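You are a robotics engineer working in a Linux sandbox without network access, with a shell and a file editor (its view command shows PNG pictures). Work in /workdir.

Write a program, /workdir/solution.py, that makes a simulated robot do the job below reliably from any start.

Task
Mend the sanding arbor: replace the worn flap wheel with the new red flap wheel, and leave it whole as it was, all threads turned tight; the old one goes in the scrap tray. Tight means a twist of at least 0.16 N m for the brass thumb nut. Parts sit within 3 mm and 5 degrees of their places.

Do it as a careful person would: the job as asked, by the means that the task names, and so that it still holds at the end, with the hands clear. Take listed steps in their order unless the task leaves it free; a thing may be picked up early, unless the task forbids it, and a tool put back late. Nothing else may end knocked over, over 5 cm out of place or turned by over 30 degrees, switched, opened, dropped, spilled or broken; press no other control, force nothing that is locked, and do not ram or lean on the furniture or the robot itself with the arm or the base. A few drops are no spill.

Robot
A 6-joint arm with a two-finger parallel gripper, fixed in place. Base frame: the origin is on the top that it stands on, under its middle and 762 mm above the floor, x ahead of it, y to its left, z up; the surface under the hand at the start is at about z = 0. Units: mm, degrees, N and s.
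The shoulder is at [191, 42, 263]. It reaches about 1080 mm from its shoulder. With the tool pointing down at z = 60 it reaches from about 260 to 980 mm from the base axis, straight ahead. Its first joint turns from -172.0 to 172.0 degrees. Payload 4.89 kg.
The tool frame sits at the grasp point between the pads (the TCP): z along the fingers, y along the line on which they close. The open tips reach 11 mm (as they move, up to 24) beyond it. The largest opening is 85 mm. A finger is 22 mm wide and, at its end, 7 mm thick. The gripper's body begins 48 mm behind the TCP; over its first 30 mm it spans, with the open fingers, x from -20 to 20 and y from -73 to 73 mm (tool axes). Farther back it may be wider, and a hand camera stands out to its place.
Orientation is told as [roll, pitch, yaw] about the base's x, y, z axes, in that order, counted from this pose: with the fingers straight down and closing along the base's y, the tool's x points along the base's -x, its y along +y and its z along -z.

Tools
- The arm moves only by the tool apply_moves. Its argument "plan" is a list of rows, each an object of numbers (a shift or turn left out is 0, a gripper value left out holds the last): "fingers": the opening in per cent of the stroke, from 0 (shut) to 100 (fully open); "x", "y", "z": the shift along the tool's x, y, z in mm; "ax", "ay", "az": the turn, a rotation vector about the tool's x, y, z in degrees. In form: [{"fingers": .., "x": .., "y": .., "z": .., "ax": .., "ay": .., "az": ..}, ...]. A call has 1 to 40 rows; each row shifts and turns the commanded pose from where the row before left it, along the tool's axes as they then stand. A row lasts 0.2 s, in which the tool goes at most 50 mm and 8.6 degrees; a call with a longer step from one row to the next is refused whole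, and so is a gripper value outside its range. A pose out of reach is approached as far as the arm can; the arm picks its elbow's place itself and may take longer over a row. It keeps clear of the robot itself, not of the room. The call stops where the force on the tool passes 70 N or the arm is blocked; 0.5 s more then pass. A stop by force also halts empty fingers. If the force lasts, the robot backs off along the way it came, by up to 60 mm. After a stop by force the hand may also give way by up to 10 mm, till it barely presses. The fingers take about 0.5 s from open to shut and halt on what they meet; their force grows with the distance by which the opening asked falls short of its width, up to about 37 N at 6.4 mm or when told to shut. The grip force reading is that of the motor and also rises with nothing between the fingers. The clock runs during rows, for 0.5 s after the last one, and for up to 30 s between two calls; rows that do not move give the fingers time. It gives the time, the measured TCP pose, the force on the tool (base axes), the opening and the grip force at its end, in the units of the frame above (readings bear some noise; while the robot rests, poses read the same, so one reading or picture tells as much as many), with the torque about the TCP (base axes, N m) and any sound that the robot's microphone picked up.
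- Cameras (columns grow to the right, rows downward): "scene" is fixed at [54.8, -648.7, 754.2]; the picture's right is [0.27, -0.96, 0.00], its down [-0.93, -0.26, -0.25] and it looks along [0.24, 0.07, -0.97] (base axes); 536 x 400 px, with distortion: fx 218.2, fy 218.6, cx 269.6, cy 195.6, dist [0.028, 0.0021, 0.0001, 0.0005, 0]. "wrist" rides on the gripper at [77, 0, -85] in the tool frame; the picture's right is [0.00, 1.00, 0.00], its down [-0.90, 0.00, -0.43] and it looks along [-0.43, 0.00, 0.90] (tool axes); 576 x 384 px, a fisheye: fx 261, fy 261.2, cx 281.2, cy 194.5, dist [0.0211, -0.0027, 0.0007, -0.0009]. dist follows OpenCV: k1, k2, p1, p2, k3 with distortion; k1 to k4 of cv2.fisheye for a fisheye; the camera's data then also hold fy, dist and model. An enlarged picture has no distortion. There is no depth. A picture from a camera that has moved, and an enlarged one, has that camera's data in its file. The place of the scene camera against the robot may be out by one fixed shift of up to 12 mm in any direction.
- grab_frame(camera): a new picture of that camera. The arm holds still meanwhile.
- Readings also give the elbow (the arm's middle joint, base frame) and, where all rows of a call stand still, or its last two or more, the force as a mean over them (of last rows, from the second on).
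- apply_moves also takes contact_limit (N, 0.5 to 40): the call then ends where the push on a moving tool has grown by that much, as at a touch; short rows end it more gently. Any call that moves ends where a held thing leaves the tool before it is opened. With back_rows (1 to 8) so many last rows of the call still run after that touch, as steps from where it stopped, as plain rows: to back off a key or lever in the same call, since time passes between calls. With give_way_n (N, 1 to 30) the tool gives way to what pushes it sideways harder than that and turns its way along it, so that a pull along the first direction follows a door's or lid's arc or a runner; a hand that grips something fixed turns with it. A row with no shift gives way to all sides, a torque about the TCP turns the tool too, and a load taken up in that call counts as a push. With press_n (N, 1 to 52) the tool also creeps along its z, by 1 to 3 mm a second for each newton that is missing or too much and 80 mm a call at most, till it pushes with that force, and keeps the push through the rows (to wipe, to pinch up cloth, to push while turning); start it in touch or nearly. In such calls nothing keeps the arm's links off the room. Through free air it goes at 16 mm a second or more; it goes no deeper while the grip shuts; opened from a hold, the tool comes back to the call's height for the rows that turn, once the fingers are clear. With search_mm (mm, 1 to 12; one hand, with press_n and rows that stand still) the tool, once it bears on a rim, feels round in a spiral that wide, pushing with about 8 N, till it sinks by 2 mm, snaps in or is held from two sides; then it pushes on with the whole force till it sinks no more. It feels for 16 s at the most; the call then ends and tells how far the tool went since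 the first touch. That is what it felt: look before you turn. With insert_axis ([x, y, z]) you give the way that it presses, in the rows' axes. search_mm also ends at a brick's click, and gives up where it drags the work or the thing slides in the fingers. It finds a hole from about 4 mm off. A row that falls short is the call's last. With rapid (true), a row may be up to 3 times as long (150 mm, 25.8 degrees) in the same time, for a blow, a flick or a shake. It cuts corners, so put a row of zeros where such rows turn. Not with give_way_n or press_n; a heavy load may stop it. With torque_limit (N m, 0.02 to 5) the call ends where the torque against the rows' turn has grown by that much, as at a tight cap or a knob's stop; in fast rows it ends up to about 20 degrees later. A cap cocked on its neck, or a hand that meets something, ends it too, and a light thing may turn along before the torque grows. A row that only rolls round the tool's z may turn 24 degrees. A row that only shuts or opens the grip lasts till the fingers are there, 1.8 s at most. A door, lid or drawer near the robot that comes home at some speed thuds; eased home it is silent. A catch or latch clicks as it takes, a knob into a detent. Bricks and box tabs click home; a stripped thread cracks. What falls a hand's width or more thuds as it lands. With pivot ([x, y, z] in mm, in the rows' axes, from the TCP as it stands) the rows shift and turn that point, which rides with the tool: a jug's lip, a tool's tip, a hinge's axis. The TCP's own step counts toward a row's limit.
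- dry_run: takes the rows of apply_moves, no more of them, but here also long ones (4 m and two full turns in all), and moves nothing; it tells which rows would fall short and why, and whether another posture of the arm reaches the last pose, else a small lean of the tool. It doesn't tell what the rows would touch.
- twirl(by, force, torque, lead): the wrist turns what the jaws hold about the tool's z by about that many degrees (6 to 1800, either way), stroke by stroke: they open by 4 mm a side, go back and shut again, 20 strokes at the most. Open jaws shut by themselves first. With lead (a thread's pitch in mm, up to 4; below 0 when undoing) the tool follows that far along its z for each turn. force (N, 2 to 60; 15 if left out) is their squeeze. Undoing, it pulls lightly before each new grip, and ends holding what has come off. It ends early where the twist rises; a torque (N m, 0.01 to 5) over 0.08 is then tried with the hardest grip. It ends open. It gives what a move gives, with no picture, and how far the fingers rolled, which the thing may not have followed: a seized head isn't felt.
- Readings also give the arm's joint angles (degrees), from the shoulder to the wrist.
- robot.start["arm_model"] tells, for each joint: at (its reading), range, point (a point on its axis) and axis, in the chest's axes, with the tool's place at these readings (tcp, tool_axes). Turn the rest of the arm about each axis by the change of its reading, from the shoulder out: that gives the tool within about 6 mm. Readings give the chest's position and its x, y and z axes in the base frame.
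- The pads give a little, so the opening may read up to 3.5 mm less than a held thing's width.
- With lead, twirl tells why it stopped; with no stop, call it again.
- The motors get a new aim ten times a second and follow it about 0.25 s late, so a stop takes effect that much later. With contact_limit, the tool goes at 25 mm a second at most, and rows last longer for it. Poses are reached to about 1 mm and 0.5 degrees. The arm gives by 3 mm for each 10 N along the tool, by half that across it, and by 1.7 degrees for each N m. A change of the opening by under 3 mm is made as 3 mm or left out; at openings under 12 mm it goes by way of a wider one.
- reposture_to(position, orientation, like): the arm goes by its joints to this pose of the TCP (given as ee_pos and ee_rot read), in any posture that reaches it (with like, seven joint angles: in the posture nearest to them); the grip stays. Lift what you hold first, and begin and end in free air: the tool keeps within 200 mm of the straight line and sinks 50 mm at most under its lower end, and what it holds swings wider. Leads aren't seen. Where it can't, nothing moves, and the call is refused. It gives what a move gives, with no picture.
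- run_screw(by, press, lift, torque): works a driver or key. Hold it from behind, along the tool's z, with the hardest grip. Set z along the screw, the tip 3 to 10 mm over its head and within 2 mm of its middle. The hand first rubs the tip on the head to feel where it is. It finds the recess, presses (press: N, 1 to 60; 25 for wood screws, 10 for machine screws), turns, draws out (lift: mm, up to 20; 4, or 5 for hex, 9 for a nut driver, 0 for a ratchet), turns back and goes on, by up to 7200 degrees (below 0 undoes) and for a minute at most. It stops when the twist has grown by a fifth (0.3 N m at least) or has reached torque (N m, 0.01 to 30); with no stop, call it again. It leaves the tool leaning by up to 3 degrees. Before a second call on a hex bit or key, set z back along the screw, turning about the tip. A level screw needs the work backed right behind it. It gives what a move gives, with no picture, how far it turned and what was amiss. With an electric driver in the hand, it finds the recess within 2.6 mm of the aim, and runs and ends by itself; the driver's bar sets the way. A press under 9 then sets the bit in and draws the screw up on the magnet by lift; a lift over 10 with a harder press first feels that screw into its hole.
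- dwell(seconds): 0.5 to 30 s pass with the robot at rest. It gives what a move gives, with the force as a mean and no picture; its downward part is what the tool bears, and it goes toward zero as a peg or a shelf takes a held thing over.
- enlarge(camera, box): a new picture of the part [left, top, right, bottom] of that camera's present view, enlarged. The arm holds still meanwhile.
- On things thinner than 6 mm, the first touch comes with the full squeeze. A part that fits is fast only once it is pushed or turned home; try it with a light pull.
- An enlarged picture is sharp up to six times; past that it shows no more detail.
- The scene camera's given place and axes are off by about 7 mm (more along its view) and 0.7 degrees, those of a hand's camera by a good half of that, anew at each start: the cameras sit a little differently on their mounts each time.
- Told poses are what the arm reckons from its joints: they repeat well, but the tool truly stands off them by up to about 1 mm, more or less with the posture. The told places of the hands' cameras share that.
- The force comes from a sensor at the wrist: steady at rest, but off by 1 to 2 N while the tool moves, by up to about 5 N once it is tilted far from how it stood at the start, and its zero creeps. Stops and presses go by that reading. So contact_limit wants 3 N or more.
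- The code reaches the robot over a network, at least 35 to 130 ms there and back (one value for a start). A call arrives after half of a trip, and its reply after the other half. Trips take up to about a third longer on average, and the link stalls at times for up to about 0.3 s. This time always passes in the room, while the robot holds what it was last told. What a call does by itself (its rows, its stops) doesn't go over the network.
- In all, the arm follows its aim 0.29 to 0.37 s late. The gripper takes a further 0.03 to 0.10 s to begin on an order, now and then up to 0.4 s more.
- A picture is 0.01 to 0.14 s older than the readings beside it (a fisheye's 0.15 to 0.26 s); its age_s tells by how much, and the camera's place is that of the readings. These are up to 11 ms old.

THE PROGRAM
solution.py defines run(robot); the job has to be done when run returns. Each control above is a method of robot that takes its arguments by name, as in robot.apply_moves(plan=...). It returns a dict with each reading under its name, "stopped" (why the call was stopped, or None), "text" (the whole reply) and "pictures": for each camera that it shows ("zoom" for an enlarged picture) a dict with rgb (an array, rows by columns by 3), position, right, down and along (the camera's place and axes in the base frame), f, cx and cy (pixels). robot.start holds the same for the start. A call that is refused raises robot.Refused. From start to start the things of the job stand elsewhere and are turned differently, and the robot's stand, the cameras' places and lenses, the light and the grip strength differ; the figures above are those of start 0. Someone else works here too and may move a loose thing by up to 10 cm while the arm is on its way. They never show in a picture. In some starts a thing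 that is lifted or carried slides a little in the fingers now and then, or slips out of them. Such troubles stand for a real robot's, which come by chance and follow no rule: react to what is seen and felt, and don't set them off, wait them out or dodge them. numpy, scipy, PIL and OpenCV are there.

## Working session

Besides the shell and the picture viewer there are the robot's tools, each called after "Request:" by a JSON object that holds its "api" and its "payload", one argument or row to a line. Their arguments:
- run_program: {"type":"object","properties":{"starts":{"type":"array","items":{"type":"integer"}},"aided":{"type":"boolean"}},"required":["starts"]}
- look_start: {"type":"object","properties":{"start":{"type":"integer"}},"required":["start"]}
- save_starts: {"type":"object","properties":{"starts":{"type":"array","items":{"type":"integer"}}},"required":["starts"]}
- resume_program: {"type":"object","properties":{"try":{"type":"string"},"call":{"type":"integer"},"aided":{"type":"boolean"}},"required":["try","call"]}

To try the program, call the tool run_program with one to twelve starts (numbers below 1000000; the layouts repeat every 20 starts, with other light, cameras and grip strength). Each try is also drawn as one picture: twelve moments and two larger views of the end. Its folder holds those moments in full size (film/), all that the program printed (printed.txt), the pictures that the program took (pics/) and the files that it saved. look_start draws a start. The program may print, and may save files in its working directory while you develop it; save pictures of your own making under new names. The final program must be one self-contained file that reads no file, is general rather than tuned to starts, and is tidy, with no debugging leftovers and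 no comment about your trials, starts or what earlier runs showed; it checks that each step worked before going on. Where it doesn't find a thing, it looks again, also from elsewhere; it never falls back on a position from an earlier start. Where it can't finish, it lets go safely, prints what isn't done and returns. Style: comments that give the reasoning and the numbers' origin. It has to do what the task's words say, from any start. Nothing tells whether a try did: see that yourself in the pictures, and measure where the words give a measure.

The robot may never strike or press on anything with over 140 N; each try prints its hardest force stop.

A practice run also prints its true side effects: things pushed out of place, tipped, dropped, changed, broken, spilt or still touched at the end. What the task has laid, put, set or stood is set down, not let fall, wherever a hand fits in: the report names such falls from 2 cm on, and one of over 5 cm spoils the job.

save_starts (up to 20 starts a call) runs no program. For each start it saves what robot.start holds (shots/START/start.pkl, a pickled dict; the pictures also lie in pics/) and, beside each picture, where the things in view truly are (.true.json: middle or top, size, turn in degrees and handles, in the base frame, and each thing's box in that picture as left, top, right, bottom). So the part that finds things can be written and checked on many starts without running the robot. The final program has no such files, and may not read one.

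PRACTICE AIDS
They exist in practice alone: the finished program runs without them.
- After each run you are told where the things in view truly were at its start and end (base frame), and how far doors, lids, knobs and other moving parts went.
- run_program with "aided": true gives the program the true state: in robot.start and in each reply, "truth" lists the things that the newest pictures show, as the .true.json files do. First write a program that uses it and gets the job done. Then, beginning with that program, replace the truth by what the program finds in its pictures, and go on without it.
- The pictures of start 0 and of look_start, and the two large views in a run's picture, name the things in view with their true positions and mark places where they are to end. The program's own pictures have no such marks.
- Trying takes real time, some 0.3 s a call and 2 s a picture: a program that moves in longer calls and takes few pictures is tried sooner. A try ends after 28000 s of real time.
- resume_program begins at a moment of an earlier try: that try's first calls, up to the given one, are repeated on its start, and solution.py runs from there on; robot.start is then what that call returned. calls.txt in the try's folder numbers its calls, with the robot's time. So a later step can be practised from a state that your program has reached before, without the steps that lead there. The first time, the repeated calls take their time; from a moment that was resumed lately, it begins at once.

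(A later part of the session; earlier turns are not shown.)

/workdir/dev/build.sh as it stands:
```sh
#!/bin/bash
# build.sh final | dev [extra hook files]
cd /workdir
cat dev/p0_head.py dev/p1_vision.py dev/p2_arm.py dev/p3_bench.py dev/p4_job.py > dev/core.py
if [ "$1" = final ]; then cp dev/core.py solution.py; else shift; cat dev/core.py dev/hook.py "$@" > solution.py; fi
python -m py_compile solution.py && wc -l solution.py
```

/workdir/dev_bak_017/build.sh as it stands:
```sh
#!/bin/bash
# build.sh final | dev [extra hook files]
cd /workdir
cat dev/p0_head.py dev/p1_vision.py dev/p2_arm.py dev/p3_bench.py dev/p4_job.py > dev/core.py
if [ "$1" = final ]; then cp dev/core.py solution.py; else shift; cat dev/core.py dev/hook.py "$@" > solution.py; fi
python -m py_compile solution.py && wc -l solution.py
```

Request:
{"api": "run_program", "payload": {
  "starts": [116,136,114,101],
  "aided": true
}}

```text
start 116: the program ran to its end; ended at 1037 s after 743 calls; force stops 0; side effects: none; picture: runs/036_start116/film.png
truly, at the start (base frame, mm): red flap wheel middle [191.0, -467.0, 27.0], turned -156.0 degrees; clamping flange middle [195.0, -570.0, 111.0], turned -90.0 degrees; brass thumb nut middle [195.0, -570.0, 125.0], turned -90.0 degrees; worn flap wheel middle [195.0, -570.0, 89.0], turned -90.0 degrees; scrap tray top [195.0, -775.0, 16.0], turned -90.0 degrees; arbor holder middle [195.0, -570.0, 69.0], turned -90.0 degrees; scrap tray middle [195.0, -775.0, 30.0], turned -90.0 degrees; flap wheel board middle [250.0, -570.0, 15.0], turned -90.0 degrees; blue flap wheel middle [150.0, -380.0, 27.0], turned -90.0 degrees
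truly, at the end (base frame, mm): red flap wheel middle [264.0, -455.0, 27.0], turned -7.0 degrees; clamping flange middle [294.0, -634.0, 19.0], turned -85.0 degrees; brass thumb nut middle [309.0, -545.0, 20.0], turned -105.0 degrees; worn flap wheel middle [195.0, -570.0, 89.0], turned -90.0 degrees; scrap tray top [195.0, -775.0, 16.0], turned -90.0 degrees; scrap tray middle [195.0, -775.0, 30.0], turned -90.0 degrees; flap wheel leaflet middle [490.0, -570.0, 143.0], turned -90.0 degrees; flap wheel board middle [250.0, -570.0, 15.0], turned -90.0 degrees; arbor holder middle [195.0, -569.0, 69.0], turned -90.0 degrees; blue flap wheel middle [150.0, -380.0, 27.0], turned -90.0 degrees
truly, parts that move: extraction switch turns from 0 (shut) to 90 (open) degrees: 0 at the start, 0 to 0 on the way, 0 at the end; drill power switch turns from 0 (shut) to 90 (open) degrees: 0 at the start, 0 to 0 on the way, 0 at the end

start 136: the program ran to its end; ended at 1070 s after 728 calls; force stops 0; side effects: none; picture: runs/036_start136/film.png
truly, at the start (base frame, mm): red flap wheel middle [191.0, -467.0, 27.0], turned -156.0 degrees; clamping flange middle [195.0, -570.0, 111.0], turned -90.0 degrees; brass thumb nut middle [195.0, -570.0, 125.0], turned -90.0 degrees; worn flap wheel middle [195.0, -570.0, 89.0], turned -90.0 degrees; scrap tray top [195.0, -775.0, 16.0], turned -90.0 degrees; blue flap wheel middle [150.0, -380.0, 27.0], turned -90.0 degrees; arbor holder middle [195.0, -570.0, 69.0], turned -90.0 degrees; flap wheel board middle [250.0, -570.0, 15.0], turned -90.0 degrees; flap wheel leaflet middle [490.0, -570.0, 143.0], turned -90.0 degrees; scrap tray middle [195.0, -775.0, 30.0], turned -90.0 degrees; drill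 bit middle [350.0, -119.0, 65.0], turned -90.0 degrees; extraction switch middle [475.0, -252.0, 46.0], turned to 0.0 degrees (shut 0.0, open 90.0)
truly, at the end (base frame, mm): red flap wheel middle [283.0, -461.0, 27.0], turned -85.0 degrees; clamping flange middle [299.0, -552.0, 19.0], turned -158.0 degrees; brass thumb nut middle [194.0, -462.0, 20.0], turned -166.0 degrees; worn flap wheel middle [195.0, -570.0, 89.0], turned -90.0 degrees; scrap tray top [195.0, -775.0, 16.0], turned -90.0 degrees; flap wheel leaflet middle [490.0, -570.0, 143.0], turned -90.0 degrees; flap wheel board middle [250.0, -570.0, 15.0], turned -90.0 degrees; arbor holder middle [195.0, -570.0, 69.0], turned -90.0 degrees; scrap tray middle [195.0, -775.0, 30.0], turned -90.0 degrees; blue flap wheel middle [150.0, -380.0, 27.0], turned -90.0 degrees
truly, parts that move: extraction switch turns from 0 (shut) to 90 (open) degrees: 0 at the start, 0 to 0 on the way, 0 at the end; drill power switch turns from 0 (shut) to 90 (open) degrees: 0 at the start, 0 to 0 on the way, 0 at the end

start 114: the program ran to its end; ended at 1164 s after 1228 calls; force stops 0; side effects: none; picture: runs/036_start114/film.png
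truly, at the start (base frame, mm): red flap wheel middle [210.0, -504.0, 27.0], turned -29.0 degrees; clamping flange middle [95.0, -670.0, 111.0], turned -90.0 degrees; brass thumb nut middle [95.0, -670.0, 125.0], turned -90.0 degrees; worn flap wheel middle [95.0, -670.0, 89.0], turned -90.0 degrees; scrap tray top [95.0, -875.0, 16.0], turned -90.0 degrees; blue flap wheel middle [50.0, -480.0, 27.0], turned -90.0 degrees; arbor holder middle [95.0, -670.0, 69.0], turned -90.0 degrees; flap wheel board middle [150.0, -670.0, 15.0], turned -90.0 degrees
truly, at the end (base frame, mm): red flap wheel middle [121.0, -551.0, 27.0], turned -51.0 degrees; clamping flange middle [197.0, -715.0, 19.0], turned -128.0 degrees; brass thumb nut middle [197.0, -641.0, 20.0], turned -125.0 degrees; worn flap wheel middle [95.0, -670.0, 89.0], turned -90.0 degrees; scrap tray top [95.0, -875.0, 16.0], turned -90.0 degrees; flap wheel leaflet middle [395.0, -768.0, 143.0], turned -90.0 degrees; scrap tray middle [95.0, -875.0, 30.0], turned -90.0 degrees; flap wheel board middle [150.0, -670.0, 15.0], turned -90.0 degrees; arbor holder middle [95.0, -670.0, 69.0], turned -90.0 degrees; blue flap wheel middle [50.0, -480.0, 27.0], turned -90.0 degrees
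truly, parts that move: extraction switch turns from 0 (shut) to 90 (open) degrees: 0 at the start, 0 to 0 on the way, 0 at the end; drill power switch turns from 0 (shut) to 90 (open) degrees: 0 at the start, 0 to 0 on the way, 0 at the end

start 101: the program ran to its end; ended at 1034 s after 727 calls; force stops 0; side effects: none; picture: runs/036_start101/film.png
truly, at the start (base frame, mm): red flap wheel middle [255.0, -381.0, 27.0], turned 31.0 degrees; clamping flange middle [195.0, -620.0, 111.0], turned -90.0 degrees; brass thumb nut middle [195.0, -620.0, 125.0], turned -90.0 degrees; worn flap wheel middle [195.0, -620.0, 89.0], turned -90.0 degrees; scrap tray top [195.0, -825.0, 16.0], turned -90.0 degrees; arbor holder middle [195.0, -620.0, 69.0], turned -90.0 degrees; blue flap wheel middle [150.0, -430.0, 27.0], turned -90.0 degrees; flap wheel board middle [250.0, -620.0, 15.0], turned -90.0 degrees
truly, at the end (base frame, mm): red flap wheel middle [267.0, -516.0, 27.0], turned 0.0 degrees; clamping flange middle [297.0, -672.0, 19.0], turned -155.0 degrees; brass thumb nut middle [296.0, -597.0, 20.0], turned -104.0 degrees; worn flap wheel middle [195.0, -620.0, 89.0], turned -90.0 degrees; scrap tray top [195.0, -825.0, 16.0], turned -90.0 degrees; scrap tray middle [195.0, -825.0, 30.0], turned -90.0 degrees; flap wheel leaflet middle [497.0, -627.0, 143.0], turned -91.0 degrees; flap wheel board middle [250.0, -620.0, 15.0], turned -90.0 degrees; arbor holder middle [195.0, -619.0, 69.0], turned -90.0 degrees; blue flap wheel middle [150.0, -430.0, 27.0], turned -90.0 degrees
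truly, parts that move: extraction switch turns from 0 (shut) to 90 (open) degrees: 0 at the start, 0 to 0 on the way, 0 at the end; drill power switch turns from 0 (shut) to 90 (open) degrees: 0 at the start, 0 to 0 on the way, 0 at the end
```

```bash
cd /workdir; for d in runs/036_*; do echo == $d; grep -h "PRINT\|CYCLE" $d/log.txt | cut -c1-150 | uniq -c; done; dev/build.sh final; awk 'length>120' solution.py | wc -l; grep -n -i "trial\b\|start [0-9]\|debug\|open(\|pickle\|truth" solution.py | grep -v "arm.open\|def open"; python -m pyflakes solution.py 2>&1 | head
```

```text
== runs/036_start101
      1 CYCLE red flap wheel 63 s
      1 CYCLE red flap wheel 65 s
      1 PRINT the part slipped out of the fingers; looking again
      1 CYCLE red flap wheel 65 s
      1 PRINT the part slipped out of the fingers; looking again
      1 CYCLE red flap wheel 66 s
      1 PRINT the part slipped out of the fingers; looking again
      1 CYCLE brass thumb nut 58 s
      1 PRINT the brass thumb nut is no longer where it was; looking again
      1 CYCLE brass thumb nut 92 s
      1 CYCLE clamping flange 64 s
      1 CYCLE clamping flange 70 s
      1 CYCLE clamping flange 68 s
      1 PRINT The arbor has the red wheel, its nut is tight, and the worn wheel lies in the tray.
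== runs/036_start114
      1 CYCLE red flap wheel 113 s
      1 CYCLE red flap wheel 62 s
      1 CYCLE red flap wheel 63 s
      1 PRINT the part slipped out of the fingers; looking again
      1 CYCLE red flap wheel 48 s
      1 PRINT the part slipped out of the fingers; looking again
      1 CYCLE brass thumb nut 189 s
      1 PRINT the part slipped out of the fingers; looking again
      1 CYCLE brass thumb nut 87 s
      1 PRINT the part slipped out of the fingers; looking again
      1 CYCLE clamping flange 62 s
      1 CYCLE clamping flange 67 s
      1 PRINT the part slipped out of the fingers; looking again
      1 CYCLE clamping flange 41 s
      1 PRINT The arbor has the red wheel, its nut is tight, and the worn wheel lies in the tray.
== runs/036_start116
      1 PRINT the part slipped out of the fingers; looking again
      1 CYCLE red flap wheel 63 s
      1 CYCLE red flap wheel 66 s
      1 CYCLE red flap wheel 64 s
      1 CYCLE red flap wheel 62 s
      1 CYCLE brass thumb nut 73 s
      1 PRINT the part slipped out of the fingers; looking again
      1 CYCLE brass thumb nut 56 s
      1 CYCLE clamping flange 64 s
      1 PRINT the clamping flange is no longer where it was; looking again
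      1 CYCLE clamping flange 70 s
      1 CYCLE clamping flange 72 s
      1 PRINT The arbor has the red wheel, its nut is tight, and the worn wheel lies in the tray.
== runs/036_start136
      1 CYCLE red flap wheel 72 s
      1 CYCLE red flap wheel 66 s
      2 CYCLE red flap wheel 65 s
      1 CYCLE brass thumb nut 83 s
      1 CYCLE brass thumb nut 68 s
      1 CYCLE clamping flange 65 s
      1 CYCLE clamping flange 94 s
      1 CYCLE clamping flange 74 s
      1 PRINT The arbor has the red wheel, its nut is tight, and the worn wheel lies in the tray.
1540 solution.py
0
401:            trial, tipped, shifts = moved(x)
403:            parts = [((view.project(trial.foot + points @ tipped.T) + shift - goals) * pulls).sum(1)
405:            return np.concatenate(parts + [0.02 * x, shifts.ravel()] + ([belief(trial)] if belief else []))
1096:        def belief(trial):
1097:            return np.r_[np.degrees(trial.axis - pose.axis), trial.foot[2] - pose.foot[2]] / 0.3
python3.13: No module named pyflakes
```

Request:
{"api": "run_program", "payload": {
  "starts": [200,201,202,203,204,205,206,207,208,209]
}}

```text
start 200: the program ran to its end; ended at 732 s after 319 calls; force stops 0; side effects: none; picture: runs/037_start200/film.png
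truly, at the start (base frame, mm): red flap wheel middle [235.0, -500.0, 27.0], turned 171.0 degrees; clamping flange middle [145.0, -720.0, 111.0], turned -90.0 degrees; brass thumb nut middle [145.0, -720.0, 125.0], turned -90.0 degrees; worn flap wheel middle [145.0, -720.0, 89.0], turned -90.0 degrees; scrap tray top [145.0, -925.0, 16.0], turned -90.0 degrees; arbor holder middle [145.0, -720.0, 69.0], turned -90.0 degrees
truly, at the end (base frame, mm): red flap wheel middle [145.0, -720.0, 89.0], turned 170.0 degrees; clamping flange middle [145.0, -719.0, 111.0], turned -112.0 degrees; brass thumb nut middle [145.0, -719.0, 125.0], turned 125.0 degrees; worn flap wheel middle [144.0, -923.0, 31.0], turned -30.0 degrees; scrap tray top [145.0, -925.0, 16.0], turned -90.0 degrees; arbor holder middle [145.0, -719.0, 69.0], turned -91.0 degrees; flap wheel board middle [200.0, -720.0, 15.0], turned -90.0 degrees; scrap tray middle [145.0, -925.0, 30.0], turned -90.0 degrees; flap wheel leaflet middle [444.0, -703.0, 143.0], turned -91.0 degrees; blue flap wheel middle [100.0, -530.0, 27.0], turned -90.0 degrees
truly, parts that move: extraction switch turns from 0 (shut) to 90 (open) degrees: 0 at the start, 0 to 0 on the way, 0 at the end; drill power switch turns from 0 (shut) to 90 (open) degrees: 0 at the start, 0 to 0 on the way, 0 at the end
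the part slipped out of the fingers; looking again
the brass thumb nut is no longer where it was; looking again
The arbor has the red wheel, its nut is tight, and the worn wheel lies in the tray.

start 201: the program ran to its end; ended at 702 s after 306 calls; force stops 0; side effects: none; picture: runs/037_start201/film.png
truly, at the start (base frame, mm): red flap wheel middle [255.0, -381.0, 27.0], turned 31.0 degrees; clamping flange middle [195.0, -620.0, 111.0], turned -90.0 degrees; brass thumb nut middle [195.0, -620.0, 125.0], turned -90.0 degrees; worn flap wheel middle [195.0, -620.0, 89.0], turned -90.0 degrees; scrap tray top [195.0, -825.0, 16.0], turned -90.0 degrees
truly, at the end (base frame, mm): red flap wheel middle [195.0, -618.0, 89.0], turned 27.0 degrees; clamping flange middle [195.0, -619.0, 111.0], turned -114.0 degrees; brass thumb nut middle [195.0, -619.0, 125.0], turned 4.0 degrees; worn flap wheel middle [194.0, -821.0, 31.0], turned -90.0 degrees; scrap tray top [195.0, -825.0, 16.0], turned -90.0 degrees; arbor holder middle [195.0, -619.0, 69.0], turned -92.0 degrees; flap wheel board middle [250.0, -620.0, 15.0], turned -90.0 degrees; scrap tray middle [195.0, -825.0, 30.0], turned -90.0 degrees; flap wheel leaflet middle [497.0, -627.0, 143.0], turned -91.0 degrees; blue flap wheel middle [150.0, -430.0, 27.0], turned -90.0 degrees
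truly, parts that move: extraction switch turns from 0 (shut) to 90 (open) degrees: 0 at the start, 0 to 0 on the way, 0 at the end; drill power switch turns from 0 (shut) to 90 (open) degrees: 0 at the start, 0 to 0 on the way, 0 at the end
the red flap wheel is no longer where it was; looking again
The arbor has the red wheel, its nut is tight, and the worn wheel lies in the tray.

start 202: the program ran to its end; ended at 696 s after 277 calls; force stops 0; side effects: none; picture: runs/037_start202/film.png
truly, at the start (base frame, mm): red flap wheel middle [356.0, -620.0, 27.0], turned 122.0 degrees; clamping flange middle [245.0, -720.0, 111.0], turned -90.0 degrees; brass thumb nut middle [245.0, -720.0, 125.0], turned -90.0 degrees; worn flap wheel middle [245.0, -720.0, 89.0], turned -90.0 degrees; scrap tray top [245.0, -925.0, 16.0], turned -90.0 degrees; blue flap wheel middle [200.0, -530.0, 27.0], turned -90.0 degrees; arbor holder middle [245.0, -720.0, 69.0], turned -90.0 degrees
truly, at the end (base frame, mm): red flap wheel middle [245.0, -720.0, 89.0], turned 121.0 degrees; clamping flange middle [245.0, -719.0, 111.0], turned -91.0 degrees; brass thumb nut middle [245.0, -719.0, 125.0], turned -13.0 degrees; worn flap wheel middle [243.0, -914.0, 31.0], turned -150.0 degrees; scrap tray top [245.0, -925.0, 16.0], turned -90.0 degrees; arbor holder middle [245.0, -719.0, 69.0], turned -91.0 degrees; flap wheel board middle [300.0, -720.0, 15.0], turned -90.0 degrees; scrap tray middle [245.0, -925.0, 30.0], turned -90.0 degrees; flap wheel leaflet middle [545.0, -676.0, 143.0], turned -89.0 degrees; blue flap wheel middle [200.0, -530.0, 27.0], turned -90.0 degrees
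truly, parts that move: extraction switch turns from 0 (shut) to 90 (open) degrees: 0 at the start, 0 to 0 on the way, 0 at the end; drill power switch turns from 0 (shut) to 90 (open) degrees: 0 at the start, 0 to 0 on the way, 0 at the end; top bench drawer slides from 0 (shut) to 400 (open) mm: 0 at the start, 0 to 0 on the way, 0 at the end
The arbor has the red wheel, its nut is tight, and the worn wheel lies in the tray.

start 203: the program ran to its end; ended at 703 s after 281 calls; force stops 0; side effects: none; picture: runs/037_start203/film.png
truly, at the start (base frame, mm): red flap wheel middle [298.0, -518.0, 27.0], turned -30.0 degrees; clamping flange middle [195.0, -670.0, 111.0], turned -90.0 degrees; brass thumb nut middle [195.0, -670.0, 125.0], turned -90.0 degrees; worn flap wheel middle [195.0, -670.0, 89.0], turned -90.0 degrees; scrap tray top [195.0, -875.0, 16.0], turned -90.0 degrees; arbor holder middle [195.0, -670.0, 69.0], turned -90.0 degrees; flap wheel leaflet middle [493.0, -686.0, 143.0], turned -90.0 degrees; blue flap wheel middle [150.0, -480.0, 27.0], turned -90.0 degrees; flap wheel board middle [250.0, -670.0, 15.0], turned -90.0 degrees; extraction switch middle [475.0, -352.0, 46.0], turned to 0.0 degrees (shut 0.0, open 90.0); drill bit middle [350.0, -219.0, 65.0], turned -90.0 degrees; scrap tray middle [195.0, -875.0, 30.0], turned -90.0 degrees
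truly, at the end (base frame, mm): red flap wheel middle [196.0, -668.0, 89.0], turned -32.0 degrees; clamping flange middle [196.0, -668.0, 111.0], turned -92.0 degrees; brass thumb nut middle [196.0, -668.0, 125.0], turned -77.0 degrees; worn flap wheel middle [193.0, -872.0, 31.0], turned -90.0 degrees; scrap tray top [195.0, -875.0, 16.0], turned -90.0 degrees; arbor holder middle [196.0, -668.0, 69.0], turned -92.0 degrees; flap wheel board middle [250.0, -670.0, 15.0], turned -90.0 degrees; scrap tray middle [195.0, -875.0, 30.0], turned -90.0 degrees; flap wheel leaflet middle [493.0, -686.0, 143.0], turned -90.0 degrees; blue flap wheel middle [150.0, -480.0, 27.0], turned -90.0 degrees
truly, parts that move: extraction switch turns from 0 (shut) to 90 (open) degrees: 0 at the start, 0 to 0 on the way, 0 at the end; drill power switch turns from 0 (shut) to 90 (open) degrees: 0 at the start, 0 to 0 on the way, 0 at the end
The arbor has the red wheel, its nut is tight, and the worn wheel lies in the tray.

start 204: the program ran to its end; ended at 679 s after 276 calls; force stops 0; side effects: none; picture: runs/037_start204/film.png
truly, at the start (base frame, mm): red flap wheel middle [316.0, -450.0, 27.0], turned 103.0 degrees; clamping flange middle [195.0, -670.0, 111.0], turned -90.0 degrees; brass thumb nut middle [195.0, -670.0, 125.0], turned -90.0 degrees; worn flap wheel middle [195.0, -670.0, 89.0], turned -90.0 degrees; scrap tray top [195.0, -875.0, 16.0], turned -90.0 degrees; drill bit middle [350.0, -219.0, 65.0], turned -90.0 degrees; extraction switch middle [475.0, -352.0, 46.0], turned to 0.0 degrees (shut 0.0, open 90.0); drill power switch middle [475.0, -268.0, 46.0], turned to 0.0 degrees (shut 0.0, open 90.0); drill bit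 middle [350.0, -167.0, 65.0], turned -90.0 degrees; drill bit middle [350.0, -141.0, 65.0], turned -90.0 degrees; bit stand middle [350.0, -180.0, 20.0], turned -90.0 degrees; blue flap wheel middle [150.0, -480.0, 27.0], turned -90.0 degrees; flap wheel leaflet middle [490.0, -670.0, 143.0], turned -90.0 degrees; flap wheel board middle [250.0, -670.0, 15.0], turned -90.0 degrees; arbor holder middle [195.0, -670.0, 69.0], turned -90.0 degrees
truly, at the end (base frame, mm): red flap wheel middle [196.0, -668.0, 89.0], turned 101.0 degrees; clamping flange middle [196.0, -668.0, 111.0], turned -91.0 degrees; brass thumb nut middle [196.0, -668.0, 125.0], turned -87.0 degrees; worn flap wheel middle [193.0, -871.0, 31.0], turned -85.0 degrees; scrap tray top [195.0, -875.0, 16.0], turned -90.0 degrees; arbor holder middle [196.0, -668.0, 69.0], turned -91.0 degrees; flap wheel board middle [250.0, -670.0, 15.0], turned -90.0 degrees; scrap tray middle [195.0, -875.0, 30.0], turned -90.0 degrees; flap wheel leaflet middle [490.0, -670.0, 143.0], turned -90.0 degrees; blue flap wheel middle [150.0, -480.0, 27.0], turned -90.0 degrees; plywood strip middle [541.0, -730.0, 576.0], turned -90.0 degrees
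truly, parts that move: extraction switch turns from 0 (shut) to 90 (open) degrees: 0 at the start, 0 to 0 on the way, 0 at the end; drill power switch turns from 0 (shut) to 90 (open) degrees: 0 at the start, 0 to 0 on the way, 0 at the end
The arbor has the red wheel, its nut is tight, and the worn wheel lies in the tray.

start 205: the program ran to its end; ended at 687 s after 272 calls; force stops 0; side effects: none; picture: runs/037_start205/film.png
truly, at the start (base frame, mm): red flap wheel middle [93.0, -657.0, 25.0], turned -164.0 degrees; clamping flange middle [195.0, -670.0, 111.0], turned -90.0 degrees; brass thumb nut middle [195.0, -670.0, 125.0], turned -90.0 degrees; worn flap wheel middle [195.0, -670.0, 89.0], turned -90.0 degrees; scrap tray top [195.0, -875.0, 16.0], turned -90.0 degrees; arbor holder middle [195.0, -670.0, 69.0], turned -90.0 degrees; scrap tray middle [195.0, -875.0, 30.0], turned -90.0 degrees
truly, at the end (base frame, mm): red flap wheel middle [195.0, -669.0, 89.0], turned -167.0 degrees; clamping flange middle [195.0, -669.0, 111.0], turned -91.0 degrees; brass thumb nut middle [195.0, -669.0, 125.0], turned -8.0 degrees; worn flap wheel middle [197.0, -873.0, 31.0], turned -90.0 degrees; scrap tray top [195.0, -875.0, 16.0], turned -90.0 degrees; arbor holder middle [195.0, -669.0, 69.0], turned -91.0 degrees; flap wheel board middle [250.0, -670.0, 15.0], turned -90.0 degrees; scrap tray middle [195.0, -875.0, 30.0], turned -90.0 degrees; flap wheel leaflet middle [489.0, -670.0, 143.0], turned -90.0 degrees; blue flap wheel middle [150.0, -480.0, 27.0], turned -90.0 degrees; plywood strip middle [544.0, -765.0, 576.0], turned -91.0 degrees
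truly, parts that move: extraction switch turns from 0 (shut) to 90 (open) degrees: 0 at the start, 0 to 0 on the way, 0 at the end; drill power switch turns from 0 (shut) to 90 (open) degrees: 0 at the start, 0 to 0 on the way, 0 at the end
The arbor has the red wheel, its nut is tight, and the worn wheel lies in the tray.

start 206: the program ran to its end; ended at 683 s after 273 calls; force stops 0; side effects: none; picture: runs/037_start206/film.png
truly, at the start (base frame, mm): red flap wheel middle [207.0, -554.0, 27.0], turned -88.0 degrees; clamping flange middle [195.0, -670.0, 111.0], turned -90.0 degrees; brass thumb nut middle [195.0, -670.0, 125.0], turned -90.0 degrees; worn flap wheel middle [195.0, -670.0, 89.0], turned -90.0 degrees; scrap tray top [195.0, -875.0, 16.0], turned -90.0 degrees; drill bit middle [350.0, -219.0, 65.0], turned -90.0 degrees; drill bit middle [350.0, -167.0, 65.0], turned -90.0 degrees; drill power switch middle [475.0, -268.0, 46.0], turned to 0.0 degrees (shut 0.0, open 90.0); extraction switch middle [475.0, -352.0, 46.0], turned to 0.0 degrees (shut 0.0, open 90.0); drill bit middle [350.0, -141.0, 65.0], turned -90.0 degrees; bit stand middle [350.0, -180.0, 20.0], turned -90.0 degrees; blue flap wheel middle [150.0, -480.0, 27.0], turned -90.0 degrees
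truly, at the end (base frame, mm): red flap wheel middle [195.0, -670.0, 89.0], turned -38.0 degrees; clamping flange middle [195.0, -669.0, 111.0], turned -91.0 degrees; brass thumb nut middle [195.0, -669.0, 125.0], turned 113.0 degrees; worn flap wheel middle [194.0, -874.0, 31.0], turned -90.0 degrees; scrap tray top [195.0, -875.0, 16.0], turned -90.0 degrees; arbor holder middle [195.0, -669.0, 69.0], turned -90.0 degrees; flap wheel board middle [250.0, -670.0, 15.0], turned -90.0 degrees; scrap tray middle [195.0, -875.0, 30.0], turned -90.0 degrees; flap wheel leaflet middle [490.0, -670.0, 143.0], turned -90.0 degrees; blue flap wheel middle [150.0, -480.0, 27.0], turned -90.0 degrees
truly, parts that move: drill power switch turns from 0 (shut) to 90 (open) degrees: 0 at the start, 0 to 0 on the way, 0 at the end; extraction switch turns from 0 (shut) to 90 (open) degrees: 0 at the start, 0 to 0 on the way, 0 at the end
the part slipped out of the fingers; looking again
The arbor has the red wheel, its nut is tight, and the worn wheel lies in the tray.

start 207: the program ran to its end; ended at 727 s after 312 calls; force stops 0; side effects: none; picture: runs/037_start207/film.png
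truly, at the start (base frame, mm): red flap wheel middle [118.0, -619.0, 27.0], turned -179.0 degrees; clamping flange middle [195.0, -720.0, 111.0], turned -90.0 degrees; brass thumb nut middle [195.0, -720.0, 125.0], turned -90.0 degrees; worn flap wheel middle [195.0, -720.0, 89.0], turned -90.0 degrees; scrap tray top [195.0, -925.0, 16.0], turned -90.0 degrees; blue flap wheel middle [150.0, -530.0, 27.0], turned -90.0 degrees; arbor holder middle [195.0, -720.0, 69.0], turned -90.0 degrees; flap wheel board middle [250.0, -720.0, 15.0], turned -90.0 degrees
truly, at the end (base frame, mm): red flap wheel middle [195.0, -718.0, 89.0], turned -120.0 degrees; clamping flange middle [196.0, -718.0, 111.0], turned -148.0 degrees; brass thumb nut middle [196.0, -718.0, 125.0], turned -21.0 degrees; worn flap wheel middle [195.0, -923.0, 31.0], turned 180.0 degrees; scrap tray top [195.0, -925.0, 16.0], turned -90.0 degrees; arbor holder middle [196.0, -718.0, 69.0], turned -90.0 degrees; flap wheel board middle [250.0, -720.0, 15.0], turned -90.0 degrees; scrap tray middle [195.0, -925.0, 30.0], turned -90.0 degrees; flap wheel leaflet middle [489.0, -720.0, 143.0], turned -90.0 degrees; blue flap wheel middle [150.0, -530.0, 27.0], turned -90.0 degrees
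truly, parts that move: extraction switch turns from 0 (shut) to 90 (open) degrees: 0 at the start, 0 to 0 on the way, 0 at the end; drill power switch turns from 0 (shut) to 90 (open) degrees: 0 at the start, 0 to 0 on the way, 0 at the end
the clamping flange is no longer where it was; looking again
The arbor has the red wheel, its nut is tight, and the worn wheel lies in the tray.

start 208: the program ran to its end; ended at 652 s after 275 calls; force stops 0; side effects: none; picture: runs/037_start208/film.png
truly, at the start (base frame, mm): red flap wheel middle [301.0, -408.0, 27.0], turned 95.0 degrees; clamping flange middle [195.0, -570.0, 111.0], turned -90.0 degrees; brass thumb nut middle [195.0, -570.0, 125.0], turned -90.0 degrees; worn flap wheel middle [195.0, -570.0, 89.0], turned -90.0 degrees; scrap tray top [195.0, -775.0, 16.0], turned -90.0 degrees
truly, at the end (base frame, mm): red flap wheel middle [195.0, -567.0, 89.0], turned 95.0 degrees; clamping flange middle [195.0, -568.0, 111.0], turned -90.0 degrees; brass thumb nut middle [195.0, -568.0, 125.0], turned -23.0 degrees; worn flap wheel middle [193.0, -773.0, 31.0], turned -90.0 degrees; scrap tray top [195.0, -775.0, 16.0], turned -90.0 degrees; arbor holder middle [195.0, -568.0, 69.0], turned -91.0 degrees; flap wheel board middle [250.0, -570.0, 15.0], turned -90.0 degrees; scrap tray middle [195.0, -775.0, 30.0], turned -90.0 degrees; flap wheel leaflet middle [489.0, -570.0, 143.0], turned -90.0 degrees; blue flap wheel middle [150.0, -380.0, 27.0], turned -90.0 degrees
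truly, parts that move: extraction switch turns from 0 (shut) to 90 (open) degrees: 0 at the start, 0 to 0 on the way, 0 at the end; drill power switch turns from 0 (shut) to 90 (open) degrees: 0 at the start, 0 to 0 on the way, 0 at the end
The arbor has the red wheel, its nut is tight, and the worn wheel lies in the tray.

start 209: the program ran to its end; ended at 662 s after 278 calls; force stops 0; side effects: none; picture: runs/037_start209/film.png
truly, at the start (base frame, mm): red flap wheel middle [320.0, -504.0, 27.0], turned 106.0 degrees; clamping flange middle [245.0, -620.0, 111.0], turned -90.0 degrees; brass thumb nut middle [245.0, -620.0, 125.0], turned -90.0 degrees; worn flap wheel middle [245.0, -620.0, 89.0], turned -90.0 degrees; scrap tray top [245.0, -825.0, 16.0], turned -90.0 degrees; drill bit middle [400.0, -169.0, 65.0], turned -90.0 degrees; drill bit middle [400.0, -117.0, 65.0], turned -90.0 degrees; drill bit middle [400.0, -91.0, 65.0], turned -90.0 degrees; drill power switch middle [525.0, -218.0, 46.0], turned to 0.0 degrees (shut 0.0, open 90.0); extraction switch middle [525.0, -302.0, 46.0], turned to 0.0 degrees (shut 0.0, open 90.0); bit stand middle [400.0, -130.0, 20.0], turned -90.0 degrees; blue flap wheel middle [200.0, -430.0, 27.0], turned -90.0 degrees
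truly, at the end (base frame, mm): red flap wheel middle [245.0, -619.0, 89.0], turned 106.0 degrees; clamping flange middle [245.0, -619.0, 111.0], turned -90.0 degrees; brass thumb nut middle [245.0, -619.0, 125.0], turned -11.0 degrees; worn flap wheel middle [246.0, -821.0, 31.0], turned -90.0 degrees; scrap tray top [245.0, -825.0, 16.0], turned -90.0 degrees; arbor holder middle [245.0, -619.0, 69.0], turned -90.0 degrees; flap wheel board middle [300.0, -620.0, 15.0], turned -90.0 degrees; scrap tray middle [245.0, -825.0, 30.0], turned -90.0 degrees; flap wheel leaflet middle [544.0, -595.0, 143.0], turned -90.0 degrees; blue flap wheel middle [200.0, -430.0, 27.0], turned -90.0 degrees
truly, parts that move: drill power switch turns from 0 (shut) to 90 (open) degrees: 0 at the start, 0 to 0 on the way, 0 at the end; extraction switch turns from 0 (shut) to 90 (open) degrees: 0 at the start, 0 to 0 on the way, 0 at the end
The arbor has the red wheel, its nut is tight, and the worn wheel lies in the tray.
```

View /workdir/runs/037_start200/film.png

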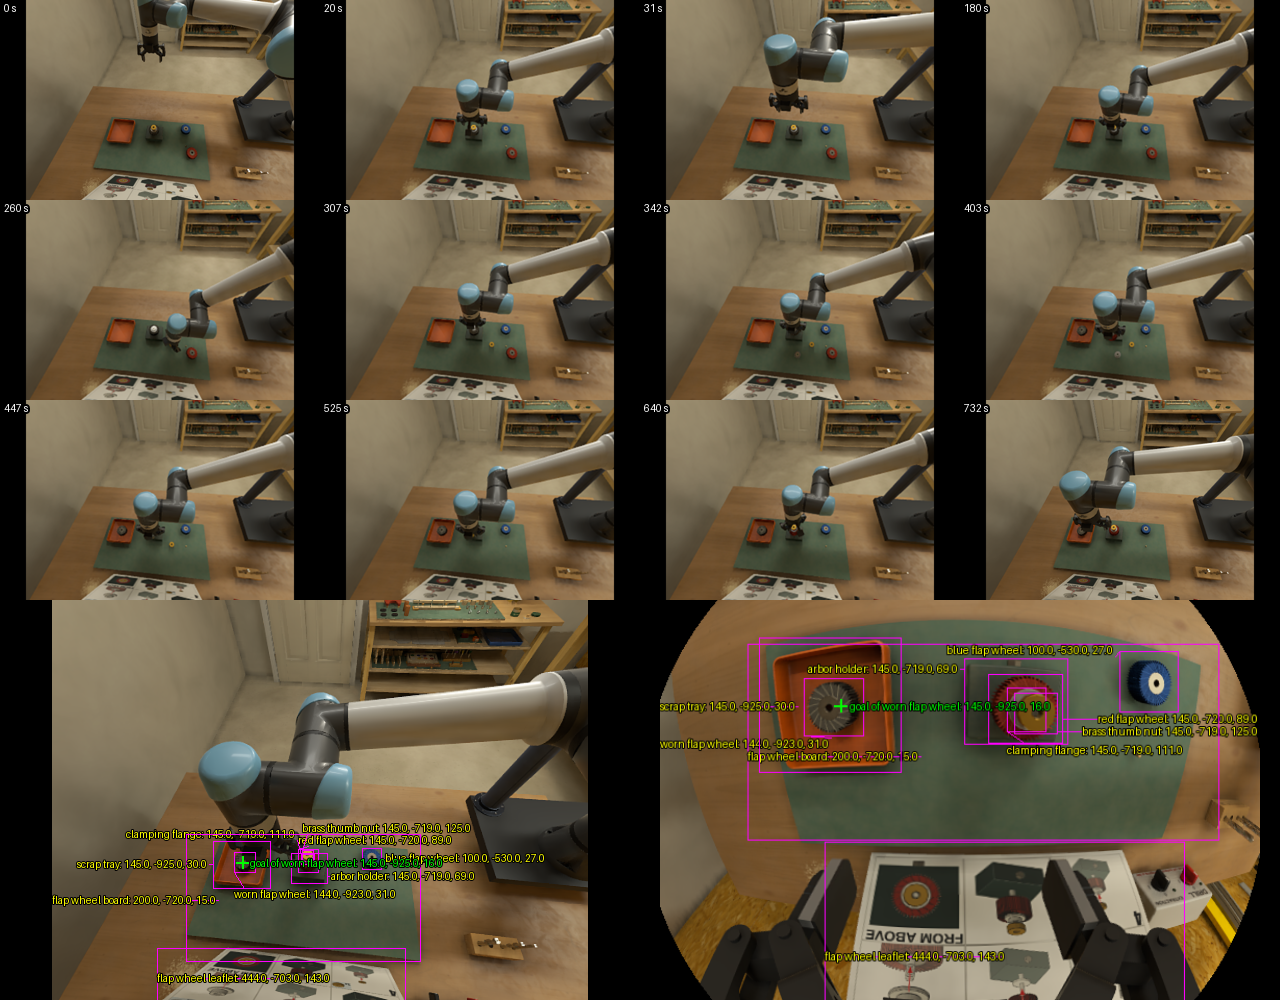

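```bash
cd /workdir; cp solution.py solution_037.bak; ls runs/037_start200 runs/037_start200/film; tail -22 runs/037_start200/calls.txt | cut -c1-260
```

```text
runs/037_start200:
calls.txt
film
film.png
pics
printed.txt
solution.py

runs/037_start200/film:
00_0s.png
01_20s.png
02_31s.png
03_180s.png
04_260s.png
05_307s.png
06_342s.png
07_403s.png
08_447s.png
09_525s.png
10_640s.png
11_732s.png
298 704.1 s apply_moves
299 705.9 s apply_moves
300 707.6 s apply_moves
301 709.3 s apply_moves
302 710.8 s apply_moves
303 712.2 s apply_moves
304 712.5 s dry_run
305 714.2 s apply_moves
306 714.3 s enlarge
307 714.6 s dry_run
308 720.3 s apply_moves
309 720.4 s enlarge
310 720.8 s dry_run
311 726.6 s apply_moves
312 726.6 s grab_frame
313 726.7 s dry_run
314 728.6 s apply_moves
315 728.7 s enlarge
316 728.8 s dry_run
317 730.5 s apply_moves
318 730.5 s enlarge
319 732.4 s apply_moves
```

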